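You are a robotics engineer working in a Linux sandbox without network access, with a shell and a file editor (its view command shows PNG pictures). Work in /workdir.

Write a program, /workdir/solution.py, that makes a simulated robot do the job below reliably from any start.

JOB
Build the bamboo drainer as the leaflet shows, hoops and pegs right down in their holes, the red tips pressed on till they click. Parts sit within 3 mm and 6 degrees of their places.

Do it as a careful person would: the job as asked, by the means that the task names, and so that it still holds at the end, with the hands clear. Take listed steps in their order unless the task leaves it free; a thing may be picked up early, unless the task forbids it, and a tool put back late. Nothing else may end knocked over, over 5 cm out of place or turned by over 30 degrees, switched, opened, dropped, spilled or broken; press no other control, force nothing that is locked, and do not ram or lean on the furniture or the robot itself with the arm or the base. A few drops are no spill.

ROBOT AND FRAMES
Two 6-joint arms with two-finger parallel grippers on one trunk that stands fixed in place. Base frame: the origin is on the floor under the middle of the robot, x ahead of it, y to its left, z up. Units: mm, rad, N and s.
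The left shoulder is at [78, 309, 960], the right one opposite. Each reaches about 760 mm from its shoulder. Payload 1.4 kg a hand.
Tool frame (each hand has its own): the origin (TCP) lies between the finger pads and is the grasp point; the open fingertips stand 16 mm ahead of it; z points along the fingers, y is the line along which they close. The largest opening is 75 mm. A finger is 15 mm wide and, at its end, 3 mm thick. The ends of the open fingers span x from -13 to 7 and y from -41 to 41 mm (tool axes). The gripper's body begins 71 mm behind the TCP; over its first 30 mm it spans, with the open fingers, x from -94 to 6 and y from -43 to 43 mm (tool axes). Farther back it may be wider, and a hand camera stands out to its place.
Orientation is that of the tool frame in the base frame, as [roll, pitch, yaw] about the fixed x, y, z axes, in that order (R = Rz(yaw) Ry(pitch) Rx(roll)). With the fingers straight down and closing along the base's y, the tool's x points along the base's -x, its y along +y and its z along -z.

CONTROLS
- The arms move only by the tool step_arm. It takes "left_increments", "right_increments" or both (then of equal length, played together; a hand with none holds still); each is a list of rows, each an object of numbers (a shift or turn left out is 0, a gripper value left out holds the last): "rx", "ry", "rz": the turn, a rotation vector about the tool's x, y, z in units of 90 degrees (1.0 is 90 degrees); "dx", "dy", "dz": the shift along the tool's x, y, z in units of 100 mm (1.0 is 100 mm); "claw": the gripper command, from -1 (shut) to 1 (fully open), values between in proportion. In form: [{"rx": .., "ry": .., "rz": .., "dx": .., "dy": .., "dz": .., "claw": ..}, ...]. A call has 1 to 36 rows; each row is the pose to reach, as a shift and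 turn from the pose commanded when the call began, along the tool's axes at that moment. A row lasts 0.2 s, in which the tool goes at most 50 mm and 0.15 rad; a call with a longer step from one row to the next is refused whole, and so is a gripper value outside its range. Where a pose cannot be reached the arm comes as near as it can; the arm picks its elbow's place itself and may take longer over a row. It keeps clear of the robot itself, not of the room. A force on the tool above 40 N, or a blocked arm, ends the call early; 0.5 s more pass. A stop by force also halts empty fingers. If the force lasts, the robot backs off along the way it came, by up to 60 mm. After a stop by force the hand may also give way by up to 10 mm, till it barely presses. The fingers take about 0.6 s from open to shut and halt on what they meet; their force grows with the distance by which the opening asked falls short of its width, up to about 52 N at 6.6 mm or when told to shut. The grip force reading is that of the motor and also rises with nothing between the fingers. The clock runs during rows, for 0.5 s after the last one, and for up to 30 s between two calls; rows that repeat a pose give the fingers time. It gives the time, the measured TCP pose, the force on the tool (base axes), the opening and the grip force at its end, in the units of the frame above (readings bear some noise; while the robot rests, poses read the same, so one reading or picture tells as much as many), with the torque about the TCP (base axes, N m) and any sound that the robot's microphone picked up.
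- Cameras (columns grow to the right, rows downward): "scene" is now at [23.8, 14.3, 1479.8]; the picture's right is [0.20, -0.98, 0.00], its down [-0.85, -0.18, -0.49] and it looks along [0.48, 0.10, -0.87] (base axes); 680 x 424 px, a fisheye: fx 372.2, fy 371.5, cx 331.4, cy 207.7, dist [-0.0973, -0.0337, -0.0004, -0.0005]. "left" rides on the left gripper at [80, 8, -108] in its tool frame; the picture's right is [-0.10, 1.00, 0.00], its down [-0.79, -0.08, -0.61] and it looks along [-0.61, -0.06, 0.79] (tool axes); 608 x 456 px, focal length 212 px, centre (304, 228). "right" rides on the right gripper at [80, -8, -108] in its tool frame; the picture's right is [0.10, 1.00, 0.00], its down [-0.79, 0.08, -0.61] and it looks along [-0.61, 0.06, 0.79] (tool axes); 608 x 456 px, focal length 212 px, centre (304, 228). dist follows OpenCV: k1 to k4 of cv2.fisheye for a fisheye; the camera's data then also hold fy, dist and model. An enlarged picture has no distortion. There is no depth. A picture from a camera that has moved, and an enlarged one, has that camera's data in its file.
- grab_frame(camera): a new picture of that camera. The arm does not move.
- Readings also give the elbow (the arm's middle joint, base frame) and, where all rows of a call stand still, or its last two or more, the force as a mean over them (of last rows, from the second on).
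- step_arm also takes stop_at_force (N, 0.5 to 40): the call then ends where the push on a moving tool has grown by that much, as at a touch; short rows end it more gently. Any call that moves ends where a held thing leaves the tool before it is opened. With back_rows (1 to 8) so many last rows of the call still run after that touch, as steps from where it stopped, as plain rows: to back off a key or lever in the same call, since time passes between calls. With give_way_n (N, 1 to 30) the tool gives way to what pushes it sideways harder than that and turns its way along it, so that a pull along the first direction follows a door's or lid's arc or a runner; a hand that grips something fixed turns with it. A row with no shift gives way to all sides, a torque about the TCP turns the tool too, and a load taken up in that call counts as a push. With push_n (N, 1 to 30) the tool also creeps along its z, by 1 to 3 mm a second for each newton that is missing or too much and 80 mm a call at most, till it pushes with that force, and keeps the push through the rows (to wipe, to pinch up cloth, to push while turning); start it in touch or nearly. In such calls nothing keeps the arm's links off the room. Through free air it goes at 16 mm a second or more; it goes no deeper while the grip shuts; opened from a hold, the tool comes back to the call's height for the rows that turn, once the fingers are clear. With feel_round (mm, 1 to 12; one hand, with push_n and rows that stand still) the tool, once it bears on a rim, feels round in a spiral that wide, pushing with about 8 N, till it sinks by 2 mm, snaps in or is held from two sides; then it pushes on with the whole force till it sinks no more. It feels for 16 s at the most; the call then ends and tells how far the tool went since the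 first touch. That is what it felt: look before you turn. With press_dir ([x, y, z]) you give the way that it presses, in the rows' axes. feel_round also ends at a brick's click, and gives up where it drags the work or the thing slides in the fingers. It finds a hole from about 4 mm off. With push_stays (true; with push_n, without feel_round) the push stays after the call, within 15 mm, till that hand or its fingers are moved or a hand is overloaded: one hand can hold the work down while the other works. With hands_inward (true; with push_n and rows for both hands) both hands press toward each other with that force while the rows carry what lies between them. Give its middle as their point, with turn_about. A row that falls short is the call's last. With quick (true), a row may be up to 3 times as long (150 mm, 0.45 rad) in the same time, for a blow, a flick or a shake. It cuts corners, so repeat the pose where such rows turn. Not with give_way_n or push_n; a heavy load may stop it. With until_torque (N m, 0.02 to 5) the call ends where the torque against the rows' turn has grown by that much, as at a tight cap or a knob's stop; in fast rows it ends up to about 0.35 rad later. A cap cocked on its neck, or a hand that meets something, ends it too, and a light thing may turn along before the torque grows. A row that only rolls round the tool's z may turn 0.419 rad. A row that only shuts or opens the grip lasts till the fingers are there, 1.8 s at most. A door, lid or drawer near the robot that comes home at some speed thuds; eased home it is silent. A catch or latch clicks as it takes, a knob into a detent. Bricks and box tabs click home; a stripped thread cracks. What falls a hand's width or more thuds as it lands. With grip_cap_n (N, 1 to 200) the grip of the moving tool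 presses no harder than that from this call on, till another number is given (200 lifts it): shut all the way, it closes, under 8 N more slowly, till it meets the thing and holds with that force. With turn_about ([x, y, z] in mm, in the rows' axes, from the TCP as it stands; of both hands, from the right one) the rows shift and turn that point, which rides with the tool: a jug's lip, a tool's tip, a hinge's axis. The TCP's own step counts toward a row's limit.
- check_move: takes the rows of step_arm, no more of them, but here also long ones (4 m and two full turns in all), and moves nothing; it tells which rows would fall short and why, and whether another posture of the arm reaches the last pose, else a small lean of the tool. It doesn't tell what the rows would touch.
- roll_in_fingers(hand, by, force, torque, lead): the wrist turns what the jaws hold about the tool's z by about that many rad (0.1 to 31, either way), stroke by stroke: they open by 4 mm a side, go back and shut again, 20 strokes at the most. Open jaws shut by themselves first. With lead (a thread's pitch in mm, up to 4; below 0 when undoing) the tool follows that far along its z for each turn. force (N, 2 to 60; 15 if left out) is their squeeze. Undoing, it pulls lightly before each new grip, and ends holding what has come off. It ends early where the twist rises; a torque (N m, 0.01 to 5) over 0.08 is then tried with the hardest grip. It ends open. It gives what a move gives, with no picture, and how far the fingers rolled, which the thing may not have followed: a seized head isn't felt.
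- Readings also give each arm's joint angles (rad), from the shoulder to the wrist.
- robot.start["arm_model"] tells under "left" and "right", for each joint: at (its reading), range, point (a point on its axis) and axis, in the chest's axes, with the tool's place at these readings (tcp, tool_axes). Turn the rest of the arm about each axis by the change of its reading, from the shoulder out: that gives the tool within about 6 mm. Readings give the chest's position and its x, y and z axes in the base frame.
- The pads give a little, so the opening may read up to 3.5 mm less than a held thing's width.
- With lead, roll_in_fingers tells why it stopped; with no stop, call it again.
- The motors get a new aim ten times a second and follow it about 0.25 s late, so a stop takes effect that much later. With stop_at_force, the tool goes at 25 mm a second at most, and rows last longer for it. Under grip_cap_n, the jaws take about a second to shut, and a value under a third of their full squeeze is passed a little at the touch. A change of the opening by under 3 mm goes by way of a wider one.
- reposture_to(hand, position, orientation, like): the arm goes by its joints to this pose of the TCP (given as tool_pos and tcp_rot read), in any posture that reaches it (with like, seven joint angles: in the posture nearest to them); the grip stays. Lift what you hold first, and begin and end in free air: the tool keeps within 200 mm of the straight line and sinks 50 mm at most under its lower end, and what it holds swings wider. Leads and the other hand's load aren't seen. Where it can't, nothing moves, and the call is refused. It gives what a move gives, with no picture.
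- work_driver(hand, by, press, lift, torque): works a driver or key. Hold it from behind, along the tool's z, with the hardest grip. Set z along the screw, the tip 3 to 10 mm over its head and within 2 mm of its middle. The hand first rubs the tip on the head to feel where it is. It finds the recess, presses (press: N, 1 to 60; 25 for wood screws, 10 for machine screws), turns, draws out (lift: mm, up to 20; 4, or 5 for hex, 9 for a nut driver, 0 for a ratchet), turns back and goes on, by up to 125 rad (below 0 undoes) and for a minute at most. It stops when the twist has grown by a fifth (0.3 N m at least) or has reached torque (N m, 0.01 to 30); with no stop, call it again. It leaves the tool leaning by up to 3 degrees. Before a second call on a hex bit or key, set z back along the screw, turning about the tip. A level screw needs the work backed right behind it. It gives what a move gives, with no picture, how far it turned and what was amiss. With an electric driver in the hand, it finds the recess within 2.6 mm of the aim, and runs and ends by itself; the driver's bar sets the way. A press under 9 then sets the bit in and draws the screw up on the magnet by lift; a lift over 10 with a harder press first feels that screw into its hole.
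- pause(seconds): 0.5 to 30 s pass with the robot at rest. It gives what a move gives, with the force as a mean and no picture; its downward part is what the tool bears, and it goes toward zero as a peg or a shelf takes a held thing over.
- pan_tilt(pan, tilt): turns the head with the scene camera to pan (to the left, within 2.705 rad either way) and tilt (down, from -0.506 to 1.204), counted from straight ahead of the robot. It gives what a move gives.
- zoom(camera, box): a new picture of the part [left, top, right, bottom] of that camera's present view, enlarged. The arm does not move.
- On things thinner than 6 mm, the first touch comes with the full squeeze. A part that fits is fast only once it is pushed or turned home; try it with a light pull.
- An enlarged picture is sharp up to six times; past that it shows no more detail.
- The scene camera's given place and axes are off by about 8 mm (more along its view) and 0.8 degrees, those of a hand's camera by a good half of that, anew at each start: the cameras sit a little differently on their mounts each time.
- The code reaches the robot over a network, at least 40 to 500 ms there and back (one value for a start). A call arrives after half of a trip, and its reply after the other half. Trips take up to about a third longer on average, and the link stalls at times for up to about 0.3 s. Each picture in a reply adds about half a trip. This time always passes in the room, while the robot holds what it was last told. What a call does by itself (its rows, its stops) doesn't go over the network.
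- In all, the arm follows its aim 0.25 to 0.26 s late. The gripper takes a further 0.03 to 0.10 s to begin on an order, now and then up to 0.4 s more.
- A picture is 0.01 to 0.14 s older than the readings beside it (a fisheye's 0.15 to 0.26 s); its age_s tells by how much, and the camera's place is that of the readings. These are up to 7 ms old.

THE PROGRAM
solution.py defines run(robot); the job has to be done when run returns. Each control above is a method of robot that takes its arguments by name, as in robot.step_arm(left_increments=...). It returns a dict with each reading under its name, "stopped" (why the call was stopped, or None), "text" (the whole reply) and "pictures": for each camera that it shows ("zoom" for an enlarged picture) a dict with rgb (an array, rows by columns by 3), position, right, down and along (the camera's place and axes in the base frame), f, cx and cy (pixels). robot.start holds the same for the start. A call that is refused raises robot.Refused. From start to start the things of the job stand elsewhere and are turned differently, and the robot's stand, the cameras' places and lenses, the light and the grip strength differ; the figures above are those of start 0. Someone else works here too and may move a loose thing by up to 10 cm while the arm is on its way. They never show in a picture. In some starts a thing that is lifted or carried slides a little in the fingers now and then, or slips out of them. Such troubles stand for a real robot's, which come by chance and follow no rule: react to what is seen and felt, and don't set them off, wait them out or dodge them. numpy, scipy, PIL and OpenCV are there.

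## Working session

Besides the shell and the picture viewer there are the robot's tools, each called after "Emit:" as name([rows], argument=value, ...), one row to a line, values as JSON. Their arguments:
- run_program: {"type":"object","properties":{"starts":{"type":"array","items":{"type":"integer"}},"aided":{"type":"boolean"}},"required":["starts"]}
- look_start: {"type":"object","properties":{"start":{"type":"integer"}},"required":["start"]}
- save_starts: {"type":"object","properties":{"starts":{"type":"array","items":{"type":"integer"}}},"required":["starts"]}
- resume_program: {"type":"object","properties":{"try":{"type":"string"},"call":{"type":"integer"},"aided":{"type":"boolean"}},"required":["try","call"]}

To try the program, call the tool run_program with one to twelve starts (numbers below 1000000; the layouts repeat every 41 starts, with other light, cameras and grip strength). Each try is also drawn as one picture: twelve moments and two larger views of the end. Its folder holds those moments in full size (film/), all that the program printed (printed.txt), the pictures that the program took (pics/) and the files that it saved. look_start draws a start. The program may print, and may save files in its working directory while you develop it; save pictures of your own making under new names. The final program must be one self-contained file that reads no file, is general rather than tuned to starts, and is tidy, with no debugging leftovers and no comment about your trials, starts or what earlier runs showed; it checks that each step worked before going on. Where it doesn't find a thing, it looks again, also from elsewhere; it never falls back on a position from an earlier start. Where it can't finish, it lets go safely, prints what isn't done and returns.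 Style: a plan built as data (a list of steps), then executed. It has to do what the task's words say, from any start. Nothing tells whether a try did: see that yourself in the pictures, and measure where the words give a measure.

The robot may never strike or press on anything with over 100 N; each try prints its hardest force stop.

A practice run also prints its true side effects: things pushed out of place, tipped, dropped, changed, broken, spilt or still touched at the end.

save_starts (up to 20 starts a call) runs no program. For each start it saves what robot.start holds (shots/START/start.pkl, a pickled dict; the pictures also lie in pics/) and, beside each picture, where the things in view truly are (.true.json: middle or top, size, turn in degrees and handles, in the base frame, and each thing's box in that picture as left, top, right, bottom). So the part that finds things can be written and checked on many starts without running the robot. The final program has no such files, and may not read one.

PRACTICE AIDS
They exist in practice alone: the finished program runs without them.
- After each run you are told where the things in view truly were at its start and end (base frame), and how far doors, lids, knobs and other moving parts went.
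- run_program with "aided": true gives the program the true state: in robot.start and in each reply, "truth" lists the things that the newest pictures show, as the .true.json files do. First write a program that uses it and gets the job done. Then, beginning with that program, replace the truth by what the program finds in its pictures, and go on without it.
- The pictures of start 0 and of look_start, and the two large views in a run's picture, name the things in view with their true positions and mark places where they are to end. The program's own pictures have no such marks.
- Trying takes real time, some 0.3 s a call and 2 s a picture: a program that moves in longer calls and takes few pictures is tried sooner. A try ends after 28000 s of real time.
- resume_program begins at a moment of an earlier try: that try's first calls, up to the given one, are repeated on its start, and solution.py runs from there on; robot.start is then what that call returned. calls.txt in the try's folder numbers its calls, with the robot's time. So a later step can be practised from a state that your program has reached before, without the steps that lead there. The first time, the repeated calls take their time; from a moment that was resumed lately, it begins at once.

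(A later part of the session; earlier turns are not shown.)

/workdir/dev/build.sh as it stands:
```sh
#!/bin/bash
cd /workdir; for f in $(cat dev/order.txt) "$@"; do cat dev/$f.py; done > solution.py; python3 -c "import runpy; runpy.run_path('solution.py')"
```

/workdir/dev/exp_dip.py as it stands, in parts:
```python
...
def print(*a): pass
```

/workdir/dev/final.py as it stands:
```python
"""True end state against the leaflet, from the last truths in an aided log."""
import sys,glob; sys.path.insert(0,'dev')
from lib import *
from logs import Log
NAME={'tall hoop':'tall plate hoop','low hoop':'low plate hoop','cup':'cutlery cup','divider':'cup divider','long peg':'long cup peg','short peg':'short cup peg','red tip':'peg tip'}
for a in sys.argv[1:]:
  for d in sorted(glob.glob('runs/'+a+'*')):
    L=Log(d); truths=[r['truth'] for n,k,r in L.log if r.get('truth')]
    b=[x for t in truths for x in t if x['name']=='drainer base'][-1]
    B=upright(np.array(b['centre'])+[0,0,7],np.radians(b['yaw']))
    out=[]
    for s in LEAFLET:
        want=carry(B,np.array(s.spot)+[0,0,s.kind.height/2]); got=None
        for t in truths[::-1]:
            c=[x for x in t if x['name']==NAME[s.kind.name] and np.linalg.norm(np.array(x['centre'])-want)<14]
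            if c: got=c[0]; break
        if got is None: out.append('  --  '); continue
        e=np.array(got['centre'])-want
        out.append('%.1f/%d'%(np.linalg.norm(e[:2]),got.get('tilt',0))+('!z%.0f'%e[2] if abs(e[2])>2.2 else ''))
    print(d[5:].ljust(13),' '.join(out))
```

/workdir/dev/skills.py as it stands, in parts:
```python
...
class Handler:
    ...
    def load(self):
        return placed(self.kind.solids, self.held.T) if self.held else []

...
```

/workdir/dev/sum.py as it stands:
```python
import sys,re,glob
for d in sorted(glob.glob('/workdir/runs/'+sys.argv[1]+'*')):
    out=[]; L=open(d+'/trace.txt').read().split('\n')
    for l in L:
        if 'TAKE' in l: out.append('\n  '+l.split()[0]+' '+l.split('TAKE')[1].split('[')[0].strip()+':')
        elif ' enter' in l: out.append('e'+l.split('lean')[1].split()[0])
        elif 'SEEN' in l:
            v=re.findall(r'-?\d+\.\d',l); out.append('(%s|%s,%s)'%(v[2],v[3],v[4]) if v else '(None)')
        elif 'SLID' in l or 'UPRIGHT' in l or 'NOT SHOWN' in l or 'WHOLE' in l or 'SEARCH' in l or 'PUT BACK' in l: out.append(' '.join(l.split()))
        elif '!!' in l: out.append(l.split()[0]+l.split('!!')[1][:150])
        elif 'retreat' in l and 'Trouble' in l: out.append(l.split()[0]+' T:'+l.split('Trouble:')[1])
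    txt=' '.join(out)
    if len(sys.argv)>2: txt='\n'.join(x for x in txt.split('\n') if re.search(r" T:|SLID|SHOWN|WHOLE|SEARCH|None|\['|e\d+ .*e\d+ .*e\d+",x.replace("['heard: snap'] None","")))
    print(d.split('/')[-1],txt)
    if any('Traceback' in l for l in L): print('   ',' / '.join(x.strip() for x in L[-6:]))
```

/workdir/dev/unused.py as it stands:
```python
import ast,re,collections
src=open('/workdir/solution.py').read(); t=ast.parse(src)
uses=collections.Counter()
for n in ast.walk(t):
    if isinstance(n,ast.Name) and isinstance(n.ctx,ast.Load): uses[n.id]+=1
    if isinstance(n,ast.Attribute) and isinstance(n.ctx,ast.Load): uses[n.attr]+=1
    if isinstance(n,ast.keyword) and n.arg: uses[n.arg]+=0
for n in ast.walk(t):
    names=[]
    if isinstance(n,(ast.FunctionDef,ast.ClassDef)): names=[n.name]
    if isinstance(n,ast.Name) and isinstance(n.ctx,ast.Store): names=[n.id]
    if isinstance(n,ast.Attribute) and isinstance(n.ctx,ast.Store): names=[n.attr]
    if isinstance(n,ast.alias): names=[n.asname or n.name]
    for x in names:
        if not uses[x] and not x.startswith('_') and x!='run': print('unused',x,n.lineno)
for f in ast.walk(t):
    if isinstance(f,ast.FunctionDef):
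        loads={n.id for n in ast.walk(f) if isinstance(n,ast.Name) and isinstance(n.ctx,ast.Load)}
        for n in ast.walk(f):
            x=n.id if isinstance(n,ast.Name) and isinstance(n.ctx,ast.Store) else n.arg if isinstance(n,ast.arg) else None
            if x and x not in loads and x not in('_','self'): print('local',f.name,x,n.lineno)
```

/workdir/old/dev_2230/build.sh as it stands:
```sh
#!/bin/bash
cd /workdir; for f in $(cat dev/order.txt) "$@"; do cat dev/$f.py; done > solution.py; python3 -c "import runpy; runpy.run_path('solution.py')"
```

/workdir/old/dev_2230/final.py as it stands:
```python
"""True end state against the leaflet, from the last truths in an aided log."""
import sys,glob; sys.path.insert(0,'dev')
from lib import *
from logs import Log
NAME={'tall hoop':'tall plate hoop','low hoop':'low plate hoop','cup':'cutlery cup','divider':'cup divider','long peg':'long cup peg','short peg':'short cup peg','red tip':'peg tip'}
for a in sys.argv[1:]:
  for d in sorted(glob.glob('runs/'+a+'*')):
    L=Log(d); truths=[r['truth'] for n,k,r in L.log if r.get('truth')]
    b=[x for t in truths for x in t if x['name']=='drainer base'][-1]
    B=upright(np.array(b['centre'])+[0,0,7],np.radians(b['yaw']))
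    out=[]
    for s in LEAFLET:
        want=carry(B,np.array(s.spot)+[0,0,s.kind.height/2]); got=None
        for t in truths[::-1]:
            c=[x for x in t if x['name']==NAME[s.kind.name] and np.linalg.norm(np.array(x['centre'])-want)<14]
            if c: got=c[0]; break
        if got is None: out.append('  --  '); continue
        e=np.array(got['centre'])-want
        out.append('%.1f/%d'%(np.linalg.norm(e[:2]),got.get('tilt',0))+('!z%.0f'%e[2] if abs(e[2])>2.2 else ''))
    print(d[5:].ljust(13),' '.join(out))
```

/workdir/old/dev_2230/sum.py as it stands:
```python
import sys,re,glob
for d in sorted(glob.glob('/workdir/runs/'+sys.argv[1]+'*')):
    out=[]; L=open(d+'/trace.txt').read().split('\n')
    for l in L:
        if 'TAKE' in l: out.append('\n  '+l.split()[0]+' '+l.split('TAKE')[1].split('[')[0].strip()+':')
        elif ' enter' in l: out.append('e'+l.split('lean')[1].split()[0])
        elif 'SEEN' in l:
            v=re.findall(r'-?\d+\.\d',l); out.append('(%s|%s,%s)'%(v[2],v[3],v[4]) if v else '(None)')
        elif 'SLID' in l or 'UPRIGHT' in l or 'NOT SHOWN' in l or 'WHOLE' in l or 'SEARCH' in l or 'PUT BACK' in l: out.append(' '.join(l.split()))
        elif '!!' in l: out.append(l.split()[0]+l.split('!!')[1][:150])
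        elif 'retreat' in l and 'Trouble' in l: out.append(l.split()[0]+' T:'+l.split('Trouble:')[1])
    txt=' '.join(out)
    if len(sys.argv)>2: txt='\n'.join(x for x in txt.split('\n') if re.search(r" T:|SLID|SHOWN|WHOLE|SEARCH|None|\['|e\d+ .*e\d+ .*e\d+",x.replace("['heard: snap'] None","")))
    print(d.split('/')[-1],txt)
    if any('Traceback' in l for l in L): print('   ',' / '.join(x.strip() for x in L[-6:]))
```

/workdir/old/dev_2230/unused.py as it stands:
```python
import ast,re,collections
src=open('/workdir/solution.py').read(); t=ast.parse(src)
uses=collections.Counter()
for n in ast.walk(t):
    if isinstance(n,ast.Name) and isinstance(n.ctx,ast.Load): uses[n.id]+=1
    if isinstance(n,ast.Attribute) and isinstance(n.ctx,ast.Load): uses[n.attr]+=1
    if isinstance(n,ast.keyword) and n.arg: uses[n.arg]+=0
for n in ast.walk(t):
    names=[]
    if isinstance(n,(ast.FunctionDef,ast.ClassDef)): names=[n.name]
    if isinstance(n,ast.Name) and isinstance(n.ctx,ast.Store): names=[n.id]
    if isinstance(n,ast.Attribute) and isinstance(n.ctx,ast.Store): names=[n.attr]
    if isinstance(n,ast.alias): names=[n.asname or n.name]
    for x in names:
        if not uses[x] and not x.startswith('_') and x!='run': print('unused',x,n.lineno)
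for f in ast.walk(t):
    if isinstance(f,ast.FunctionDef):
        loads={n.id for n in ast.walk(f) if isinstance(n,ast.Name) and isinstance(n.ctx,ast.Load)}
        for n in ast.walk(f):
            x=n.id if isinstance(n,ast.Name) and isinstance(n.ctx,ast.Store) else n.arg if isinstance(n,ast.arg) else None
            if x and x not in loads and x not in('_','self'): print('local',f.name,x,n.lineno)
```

Emit:
run_program(starts=[31,38,25,246], aided=true)

```text
start 31: the program ran to its end; ended at 1487 s after 747 calls; force stops 0; side effects: none; picture: runs/041_start31/film.png
truly, at the start (base frame, mm): drainer base middle [556.0, -17.0, 758.0], turned -95.0 degrees; tall plate hoop middle [525.0, 319.0, 801.0], turned -92.0 degrees; tall plate hoop middle [521.0, 231.0, 801.0], turned -92.0 degrees; low plate hoop middle [526.0, 363.0, 783.0], turned -92.0 degrees; low plate hoop middle [523.0, 275.0, 783.0], turned -92.0 degrees; cutlery cup middle [660.0, 337.0, 805.0], turned -92.0 degrees; cup divider middle [632.0, 243.0, 815.0], turned 167.0 degrees; long cup peg middle [587.0, -263.0, 810.0], turned -73.0 degrees; long cup peg middle [608.0, -330.0, 810.0], turned -73.0 degrees; short cup peg middle [525.0, -282.0, 790.0], turned -73.0 degrees; short cup peg middle [546.0, -349.0, 790.0], turned -73.0 degrees; peg tip middle [482.0, -283.0, 770.0], turned 75.0 degrees; peg tip middle [514.0, -350.0, 770.0], turned 29.0 degrees; peg tip middle [414.0, -317.0, 770.0], turned 107.0 degrees; peg tip middle [443.0, -400.0, 770.0], turned -67.0 degrees; peg packing middle [517.0, -322.0, 750.0], turned -73.0 degrees
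truly, at the end (base frame, mm): drainer base middle [556.0, -17.0, 758.0], turned -95.0 degrees; tall plate hoop middle [569.0, 120.0, 805.0], turned -95.0 degrees; tall plate hoop middle [566.0, 88.0, 805.0], turned -95.0 degrees; low plate hoop middle [563.0, 56.0, 787.0], turned -95.0 degrees; low plate hoop middle [560.0, 24.0, 787.0], turned -95.0 degrees; cutlery cup middle [545.0, -141.0, 810.0], turned -139.0 degrees; cup divider middle [546.0, -141.0, 824.0], turned 83.0 degrees; long cup peg middle [607.0, -27.0, 814.0], turned -51.0 degrees; long cup peg middle [601.0, -94.0, 814.0], turned -62.0 degrees; short cup peg middle [508.0, -18.0, 794.0], turned -24.0 degrees; short cup peg middle [501.0, -84.0, 794.0], turned 28.0 degrees; peg tip middle [601.0, -94.0, 883.0], turned 50.0 degrees; peg tip middle [607.0, -27.0, 883.0], turned 24.0 degrees; peg tip middle [501.0, -84.0, 843.0], turned 156.0 degrees; peg tip middle [508.0, -18.0, 843.0], turned -64.0 degrees
The drainer is built.

start 38: the program ran to its end; ended at 1432 s after 767 calls; force stops 0; side effects: none; picture: runs/041_start38/film.png
truly, at the start (base frame, mm): drainer base middle [598.0, -72.0, 758.0], turned -82.0 degrees; tall plate hoop middle [514.0, 260.0, 801.0], turned -84.0 degrees; tall plate hoop middle [523.0, 173.0, 801.0], turned -84.0 degrees; low plate hoop middle [509.0, 304.0, 783.0], turned -84.0 degrees; low plate hoop middle [519.0, 216.0, 783.0], turned -84.0 degrees; cutlery cup middle [625.0, 314.0, 805.0], turned 20.0 degrees; cup divider middle [672.0, 184.0, 815.0], turned 14.0 degrees; long cup peg middle [573.0, -332.0, 810.0], turned -91.0 degrees; short cup peg middle [507.0, -401.0, 790.0], turned -91.0 degrees; peg tip middle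 [444.0, -329.0, 770.0], turned 89.0 degrees; peg tip middle [490.0, -431.0, 770.0], turned -76.0 degrees; peg tip middle [393.0, -303.0, 770.0], turned 73.0 degrees; peg tip middle [377.0, -427.0, 770.0], turned 117.0 degrees; peg packing middle [488.0, -365.0, 750.0], turned -91.0 degrees; hoop packing middle [576.0, 245.0, 750.0], turned -84.0 degrees
truly, at the end (base frame, mm): drainer base middle [598.0, -72.0, 758.0], turned -82.0 degrees; tall plate hoop middle [584.0, 33.0, 805.0], turned -82.0 degrees; tall plate hoop middle [579.0, 64.0, 805.0], turned -82.0 degrees; low plate hoop middle [588.0, 1.0, 787.0], turned -82.0 degrees; low plate hoop middle [592.0, -31.0, 787.0], turned -82.0 degrees; cutlery cup middle [617.0, -195.0, 810.0], turned 17.0 degrees; cup divider middle [616.0, -194.0, 824.0], turned 8.0 degrees; long cup peg middle [650.0, -70.0, 814.0], turned -71.0 degrees; long cup peg middle [660.0, -136.0, 814.0], turned -52.0 degrees; short cup peg middle [551.0, -84.0, 794.0], turned -71.0 degrees; short cup peg middle [560.0, -150.0, 794.0], turned -127.0 degrees; peg tip middle [660.0, -136.0, 883.0], turned 162.0 degrees; peg tip middle [650.0, -70.0, 883.0], turned -75.0 degrees; peg tip middle [560.0, -150.0, 843.0], turned 125.0 degrees; peg tip middle [551.0, -84.0, 843.0], turned -142.0 degrees
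Once more: the hand does not see the divider in its place.
The drainer is built.

start 25: the program ran to its end; ended at 1406 s after 813 calls; force stops 0; side effects: none; picture: runs/041_start25/film.png
truly, at the start (base frame, mm): drainer base middle [489.0, -121.0, 758.0], turned 82.0 degrees; tall plate hoop middle [418.0, 210.0, 801.0], turned -90.0 degrees; tall plate hoop middle [417.0, 122.0, 801.0], turned -90.0 degrees; low plate hoop middle [418.0, 254.0, 783.0], turned -90.0 degrees; low plate hoop middle [417.0, 166.0, 783.0], turned -90.0 degrees; cutlery cup middle [553.0, 232.0, 805.0], turned -90.0 degrees; cup divider middle [518.0, 158.0, 815.0], turned -16.0 degrees; long cup peg middle [572.0, -403.0, 810.0], turned -92.0 degrees; long cup peg middle [570.0, -473.0, 810.0], turned -92.0 degrees; short cup peg middle [507.0, -401.0, 790.0], turned -92.0 degrees; short cup peg middle [505.0, -471.0, 790.0], turned -92.0 degrees; peg tip middle [470.0, -372.0, 770.0], turned -76.0 degrees; peg tip middle [440.0, -469.0, 770.0], turned 88.0 degrees; peg tip middle [400.0, -405.0, 770.0], turned -154.0 degrees; peg tip middle [391.0, -493.0, 770.0], turned 146.0 degrees; peg packing middle [486.0, -436.0, 750.0], turned -92.0 degrees
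truly, at the end (base frame, mm): drainer base middle [489.0, -121.0, 758.0], turned 82.0 degrees; tall plate hoop middle [471.0, -258.0, 805.0], turned -98.0 degrees; tall plate hoop middle [476.0, -226.0, 805.0], turned -98.0 degrees; low plate hoop middle [480.0, -195.0, 787.0], turned -98.0 degrees; low plate hoop middle [484.0, -163.0, 787.0], turned -98.0 degrees; cutlery cup middle [503.0, 2.0, 810.0], turned -143.0 degrees; cup divider middle [503.0, 1.0, 824.0], turned -8.0 degrees; long cup peg middle [447.0, -43.0, 814.0], turned -54.0 degrees; long cup peg middle [438.0, -109.0, 814.0], turned -45.0 degrees; short cup peg middle [537.0, -122.0, 794.0], turned -47.0 degrees; short cup peg middle [546.0, -56.0, 794.0], turned -71.0 degrees; peg tip middle [546.0, -56.0, 843.0], turned -72.0 degrees; peg tip middle [438.0, -109.0, 883.0], turned 142.0 degrees; peg tip middle [537.0, -122.0, 843.0], turned -140.0 degrees; peg tip middle [447.0, -43.0, 883.0], turned -139.0 degrees
The drainer is built.

start 246: the program ran to its end; ended at 1321 s after 737 calls; force stops 0; side effects: none; picture: runs/041_start246/film.png
truly, at the start (base frame, mm): drainer base middle [499.0, -68.0, 758.0], turned 95.0 degrees; tall plate hoop middle [504.0, 266.0, 801.0], turned -85.0 degrees; tall plate hoop middle [511.0, 178.0, 801.0], turned -85.0 degrees; low plate hoop middle [500.0, 310.0, 783.0], turned -85.0 degrees; low plate hoop middle [507.0, 222.0, 783.0], turned -85.0 degrees; cutlery cup middle [636.0, 300.0, 805.0], turned -85.0 degrees; cup divider middle [674.0, 231.0, 815.0], turned 85.0 degrees; long cup peg middle [591.0, -359.0, 810.0], turned -99.0 degrees; long cup peg middle [581.0, -428.0, 810.0], turned -99.0 degrees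; short cup peg middle [527.0, -349.0, 790.0], turned -99.0 degrees; short cup peg middle [517.0, -418.0, 790.0], turned -99.0 degrees; peg tip middle [463.0, -339.0, 770.0], turned 81.0 degrees; peg tip middle [452.0, -408.0, 770.0], turned 81.0 degrees; peg tip middle [377.0, -402.0, 770.0], turned 131.0 degrees; peg packing middle [502.0, -381.0, 750.0], turned -99.0 degrees; hoop packing middle [565.0, 249.0, 750.0], turned -85.0 degrees
truly, at the end (base frame, mm): drainer base middle [499.0, -68.0, 758.0], turned 95.0 degrees; tall plate hoop middle [513.0, -204.0, 805.0], turned -85.0 degrees; tall plate hoop middle [509.0, -174.0, 805.0], turned -85.0 degrees; low plate hoop middle [504.0, -110.0, 787.0], turned -85.0 degrees; low plate hoop middle [507.0, -142.0, 787.0], turned -85.0 degrees; cutlery cup middle [486.0, 55.0, 810.0], turned -117.0 degrees; cup divider middle [487.0, 54.0, 824.0], turned 95.0 degrees; long cup peg middle [441.0, -2.0, 814.0], turned -56.0 degrees; long cup peg middle [447.0, -68.0, 814.0], turned -54.0 degrees; short cup peg middle [547.0, -59.0, 794.0], turned -60.0 degrees; short cup peg middle [540.0, 8.0, 794.0], turned -51.0 degrees; peg tip middle [547.0, -59.0, 843.0], turned 167.0 degrees; peg tip middle [540.0, 8.0, 843.0], turned 91.0 degrees; peg tip middle [447.0, -68.0, 883.0], turned -42.0 degrees; peg tip middle [441.0, -2.0, 884.0], turned -10.0 degrees
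The drainer is built.
```

```bash
cd /workdir; python3 dev/sum.py 041 x 2>&1 | cut -c1-420; python3 dev/final.py 041 2>&1 | cut -c1-250 | tail; python3 dev/sat.py | grep "^041" | cut -c1-120
```

```text
041_start246 
041_start25   90 tall hoop: e58 e59 e61 (-0.8|0.5,-0.4) (-1.0|0.2,-0.1) 
  464 long peg: 478 SLID [0.6 -3.1 -0.2][0.8 0.4 0.1] sup 0.88 e11 (-1.8|0.2,0.2) (-1.2|0.2,0.1) 
041_start31   328 divider: e55 (None) (-0.3|-0.2,0.2) 
041_start38   383 divider: e75 (None) (None) (None) 431 T: the hand does not see the divider in its place 
  608 red tip: 620 SLID [2.4 0.8 0.1][-0.6 1.8 0.0] sup 0.86 e47 640 ['heard: snap', 'stopped in row 4 (right hand): the arm was blocked; the commanded pose is now the measured one'] stopped in row 4 (right hand): the  640 T: stopped in row 4 (right hand): the arm was blocked 
041_start246  2.5/1 0.8/0 1.5/0 1.3/0 0.2/0 1.3/0 0.4/0 0.9/0 0.8/0 0.6/0 0.4/0 0.9/1 0.8/0 0.6/0
041_start25   1.2/0 1.8/0 1.4/0 0.9/0 1.1/0 1.2/0 0.1/0 0.4/0 1.1/0 0.8/0 0.1/0 0.4/0 1.1/0 0.8/1
041_start31   1.1/0 1.1/0 1.0/0 1.0/0 2.5/0 1.6/0 1.0/0 1.3/0 0.5/0 1.1/0 1.0/0 1.3/0 0.5/0 1.1/1
041_start38   0.8/0 0.8/0 0.5/0 0.8/0 1.1/0 1.4/0 0.7/0 0.5/0 0.8/0 0.7/0 0.7/0 0.5/0 0.8/0 0.7/0
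041_start246 L 20 maxtrue 501 maxread 500 | minus true: read -3 model 4 mixed 10 tcp [  1.  10. -10.] bench [-2. -8.  1.
041_start246 R 32 maxtrue 505 maxread 497 | minus true: read -9 model -2 mixed 7 tcp [ 1. -9. -8.] bench [-1. -6.  1.] r
041_start25 L 20 maxtrue 508 maxread 508 | minus true: read -0 model -1 mixed -1 tcp [ 1.  0. -1.] bench [1. 4. 1.] rot 
041_start25 R 30 maxtrue 504 maxread 490 | minus true: read -15 model 4 mixed 10 tcp [  0. -13. -11.] bench [ 3.  6. -1.
041_start31 L 21 maxtrue 504 maxread 488 | minus true: read -20 model -5 mixed 10 tcp [  1.  14. -20.] bench [-11.  -6. 
041_start31 R 22 maxtrue 500 maxread 510 | minus true: read 9 model -10 mixed -4 tcp [-0.  6.  5.] bench [-14.  -2.   5.
041_start38 L 24 maxtrue 517 maxread 510 | minus true: read -13 model 2 mixed 2 tcp [  3.   6. -13.] bench [-5. -5. 17.]
041_start38 R 24 maxtrue 504 maxread 507 | minus true: read 4 model -3 mixed 1 tcp [-2.  1.  1.] bench [-7. -4. 14.] rot
```

View /workdir/runs/041_start31/film.png

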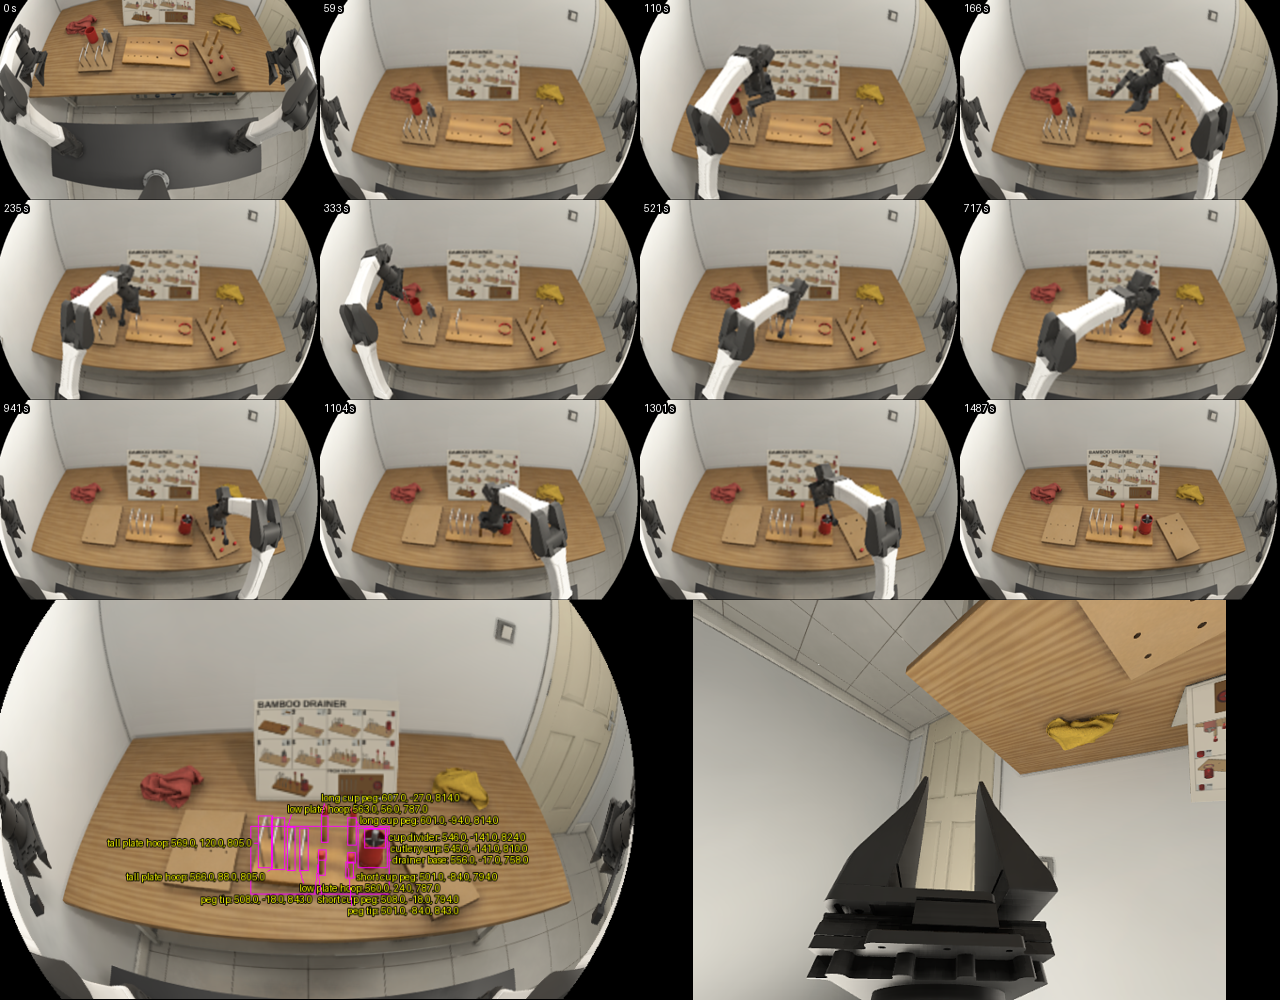

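```bash
cd /workdir; python3 - <<'E'
import pickle,numpy as np
a=pickle.load(open('/tmp/sat.pkl','rb'))['runs/041_start38']
for r in a[a[:,0]==1]: print(int(r[1]),'true %.0f read %.0f model %.0f mixed %.0f'%tuple(r[2:6]),r[6:9].round(0),r[12:15].round(1))
E
awk '$1+0>=383 && $1+0<=440' runs/041_start38/trace.txt | cut -c1-150 | head -70
```

```text
100 true 502 read 492 model 507 mixed 508 [  3.   7. -13.] [2.6 3.  0. ]
102 true 500 read 490 model 505 mixed 506 [  2.   8. -13.] [ 2.6  3.  -0.1]
104 true 490 read 477 model 492 mixed 493 [  3.   9. -12.] [ 2.6  3.  -0.1]
106 true 490 read 477 model 492 mixed 493 [  3.   8. -12.] [ 2.6  3.1 -0.1]
121 true 487 read 474 model 489 mixed 490 [  2.   7. -13.] [ 2.7  3.2 -0.1]
136 true 480 read 465 model 480 mixed 481 [  3.   6. -11.] [ 2.6  3.2 -0.2]
140 true 471 read 457 model 472 mixed 473 [  3.   5. -13.] [ 2.6  3.2 -0.2]
151 true 471 read 458 model 473 mixed 474 [  2.   5. -13.] [ 2.6  3.2 -0.4]
158 true 474 read 460 model 474 mixed 475 [  3.   5. -13.] [ 2.5  3.2 -0.3]
177 true 505 read 496 model 511 mixed 512 [  2.   8. -12.] [ 2.5  3.1 -0.1]
179 true 504 read 493 model 508 mixed 509 [  2.   9. -10.] [ 2.4  3.1 -0.1]
181 true 502 read 490 model 505 mixed 507 [  1.   9. -11.] [ 2.5  3.2 -0.1]
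230 true 505 read 497 model 511 mixed 514 [  4.  10. -15.] [ 3.4  2.9 -0.2]
232 true 504 read 493 model 508 mixed 510 [  4.  12. -13.] [ 3.3  2.9 -0.3]
234 true 506 read 495 model 510 mixed 512 [  3.  11. -13.] [ 3.3  3.  -0.4]
301 true 509 read 503 model 518 mixed 518 [  5.  10. -11.] [3.9 2.6 0.1]
303 true 503 read 494 model 509 mixed 510 [  4.   9. -10.] [ 3.8  2.9 -0.4]
305 true 506 read 496 model 510 mixed 512 [ 4. 10. -9.] [ 3.7  3.  -0.4]
351 true 511 read 500 model 512 mixed 510 [ 12.  10. -20.] [4.6 2.2 1. ]
353 true 513 read 503 model 515 mixed 512 [ 10.  10. -21.] [4.4 2.3 0.9]
357 true 516 read 506 model 518 mixed 516 [  8.   9. -21.] [4.4 2.3 0.7]
360 true 516 read 507 model 519 mixed 517 [  8.   9. -21.] [4.3 2.3 0.5]
372 true 517 read 510 model 521 mixed 519 [  7.  11. -21.] [4.3 2.3 0.5]
376 true 493 read 485 model 497 mixed 494 [ 10.  12. -26.] [4.4 2.5 0.5]
383 TAKE divider [665 179 829] lean 75 left 
383   slack [0 4 5] [-9.2 0.0 0.0 0.3 5.8 -4.3]
385    fit pic 117 solids 3 sup 0.83 n 33 moved [-2.1 -2.0 0.4][0.0 -0.3 -0.7]
387    fit pic 118 solids 3 sup 0.89 n 147 moved [2.5 -1.2 -1.8][0.1 0.3 -0.3]
389    fit pic 119 solids 3 sup 0.78 n 193 moved [0.7 -0.4 -0.3][-0.1 0.1 -0.1]
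389   settle True [-0.8 -0.9 -0.0][0.2 -0.1 -0.2]
390   slack [3] [0.0 0.2 -1.4 3.0 0.4 -1.1]
392   settle True [-0.6 0.2 0.3][0.2 0.3 -0.3]
393   opening 12.5 grip 50.9
396    fit pic 120 solids 3 sup 0.83 n 214 moved [-0.3 0.2 1.0][-0.1 -0.2 0.3]
396 FIT [123.5 2.2 4.0] base [0.0 0.0 1.0]
397   REBASE [-0.3 2.1 -3.6 1.5 -0.2 -0.4]
398    fit pic 121 solids 3 sup 0.79 n 118 moved [-0.1 0.0 -0.1][-0.1 -0.0 -0.0]
398    fit pic 121 solids 68 sup 0.00 n 0 moved [0.0 0.0 0.0][0.0 0.0 0.0]
398   look  ERR [-1.0 -1.4 3.0] tilt true 2 mine 2
400    fit pic 122 solids 3 sup 0.80 n 144 moved [0.0 0.0 0.0][-0.0 0.0 0.0]
400    fit pic 122 solids 68 sup 0.94 n 36 moved [0.4 -3.4 2.9][-0.1 -0.1 -0.0]
400   look  ERR [-0.1 0.8 0.3] tilt true 0 mine 0
400  enter lean 75 [0.3 -0.1 102.3][-0.1 -0.2 -0.1]
400   slack [2] [0.8 -0.7 3.9 -1.9 -0.2 -0.1]
401   slack [2 3] [1.0 -1.2 4.8 -5.0 -0.3 -0.1]
402   settle True [0.7 -0.3 0.8][0.0 -0.0 -0.1]
403    fit pic 123 solids 3 sup 0.82 n 219 moved [-0.1 0.1 -0.0][0.0 0.0 0.0]
403    fit pic 123 solids 2 sup 0.96 n 41 moved [0.0 0.8 -0.5][-0.1 -0.0 -0.0]
403   look [0.6 -0.8 94.3][0.2 0.0 -0.1] ERR [0.3 -0.2 0.3] tilt true 0 mine 0
405   slack [2] [1.2 -1.3 4.4 -2.4 -0.5 -0.5]
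406   slack [2 3] [1.1 -1.5 6.4 -4.2 -0.5 -0.5]
407   settle False [2.0 -1.3 5.4][-0.1 -0.2 0.2]
407   slack [2 3] [0.8 -1.7 4.8 -3.0 -0.4 -0.5]
409   wriggle [1.1 -2.0 95.2][-1.0 -0.3 0.1] F [4 -3 -0]
409   corr [0.0 0.0 0.0] bias [0.0 0.0 0.0]
410   bear 0.0 [-1.2 1.3 65.8][-0.3 0.3 0.0] F [4 -4 -0]
411   bear 0.0 [1.5 -1.3 62.4][-0.8 -0.8 -0.1] F [2 -2 0]
412   bear 0.0 [0.5 -0.4 58.7][-0.6 -0.5 -0.1] F [-10 8 -1]
413   bear 0.0 [-0.1 -1.7 58.3][-0.6 -0.5 -0.1] F [2 -1 -0]
414   bear 3.0 [-4.9 2.8 42.7][1.0 1.2 -0.0] F [1 0 3]
415   bear 3.0 [-2.9 2.9 29.6][1.2 1.2 0.1] F [-2 2 2]
416   bear 3.0 [-1.9 2.9 18.3][1.0 1.1 0.0] F [2 -1 2]
417   bear 3.0 [-1.8 2.6 10.0][0.6 0.7 0.0] F [-2 1 2]
418   bear 3.0 [-2.2 2.3 3.7][0.6 0.7 -0.1] F [-2 2 1]
419   bear 3.0 [-1.8 2.3 -2.0][0.6 0.7 0.0] F [-0 0 3]
420   bear 3.0 [1.6 0.2 -1.8][-0.1 -0.3 0.2] F [3 -2 2]
421   bear 0.0 [2.8 -0.1 6.1][-0.1 -0.2 0.1] F [2 -1 0]
421   slack [2 3] [-1.6 1.1 4.4 -4.8 -0.1 0.3]
422   slack [2 3] [-0.3 1.2 4.0 -4.2 -1.0 0.4]
423   slack [2] [-1.1 1.2 2.8 -0.6 0.5 0.3]
424   settle False [0.8 -0.0 0.7][0.5 0.6 -0.1]
425    fit pic 124 solids 2 sup 0.98 n 92 moved [1.0 0.2 0.2][0.1 0.2 -0.0]
425   look [-1.0 0.4 5.6][0.4 0.5 -0.1] ERR [-0.1 1.1 -0.4] tilt true 1 mine 1
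425    fit pic 124 solids 3 sup 0.00 n 3 moved [0.0 0.0 0.0][0.0 0.0 0.0]
425  SEEN divider None
426   opening 16.7 grip 0.0
427   opening 32.0 grip 0.0
427   slack [2] [-1.1 1.2 3.1 -1.3 0.1 0.4]
429    fit pic 125 solids 2 sup 0.98 n 85 moved [-1.4 -0.2 -0.0][0.0 0.0 0.0]
429    fit pic 125 solids 3 sup 0.90 n 18 moved [0.0 0.0 0.2][0.7 0.1 -0.0]
429  SEEN divider None
431    fit pic 126 solids 71 sup 0.83 n 34 moved [-0.5 -0.7 3.1][-0.4 -0.5 0.0]
431    fit pic 126 solids 3 sup 0.88 n 17 moved [0.0 0.0 0.0][-0.2 -0.2 -0.0]
431  SEEN divider None
431  retreat Trouble: the hand does not see the divider in its place
433   slack [3] [2.4 0.9 -6.6 3.9 1.8 -1.9]
436 TAKE long peg [567 -335 825] lean 45 right 
438    fit pic 129 solids 21 sup 0.87 n 342 moved [-0.1 2.4 0.3][-0.2 -0.1 0.4]
438   slack [3] [2.3 -0.1 0.9 -3.2 -0.9 0.0]
440    fit pic 130 solids 21 sup 0.88 n 385 moved [0.4 -0.8 -0.7][-0.0 0.1 -0.1]
440   settle True [-1.7 1.5 0.4][-0.2 -0.3 0.2]
```

```bash
cd /workdir; bash dev/build.sh; awk 'length>120' solution.py; python3 dev/unused.py; grep -n "truth\|open(\|pickle" solution.py | head; wc -l solution.py; cp solution.py old/solution_0030.py; md5sum solution.py; diff old/solution_2230.py solution.py
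```

```text
local edges eye 266
2016 solution.py
767c7e0d389a2e9dc539d5427c400130  solution.py
1228a1229
> TILT_CENTRE = np.array([-44.0, 0.0, -80.0])    # the point of the tool about which it is tilted against its readings
1266c1267,1269
<         return np.minimum(self.told.margin(q), self.told.margin(q * (1 + self.gains) + self.zeros) + 0.03)
---
>         """How far the arm is from its limits, as it reads and as it truly stands, which its readings do not tell."""
>         true = frame(self.forward(q)[..., :3, :3], carry(self.told.forward(q), TILT_CENTRE)) @ frame(None, -TILT_CENTRE)
>         return np.minimum(self.told.margin(q), self.told.margin(self.told.inverse(true)))
1802,1803c1805,1807
<         height = self.offset(seat)[2] if found is None else found[2, 3] - seat[2, 3]
<         return height < min(0.4 * self.kind.travel, LAST_STRETCH)
---
>         if found is None:
>             return self.kind is DIVIDER and self.offset(seat)[2] < LAST_STRETCH    # the cup may hide it
>         return found[2, 3] - seat[2, 3] < min(0.4 * self.kind.travel, LAST_STRETCH)
```

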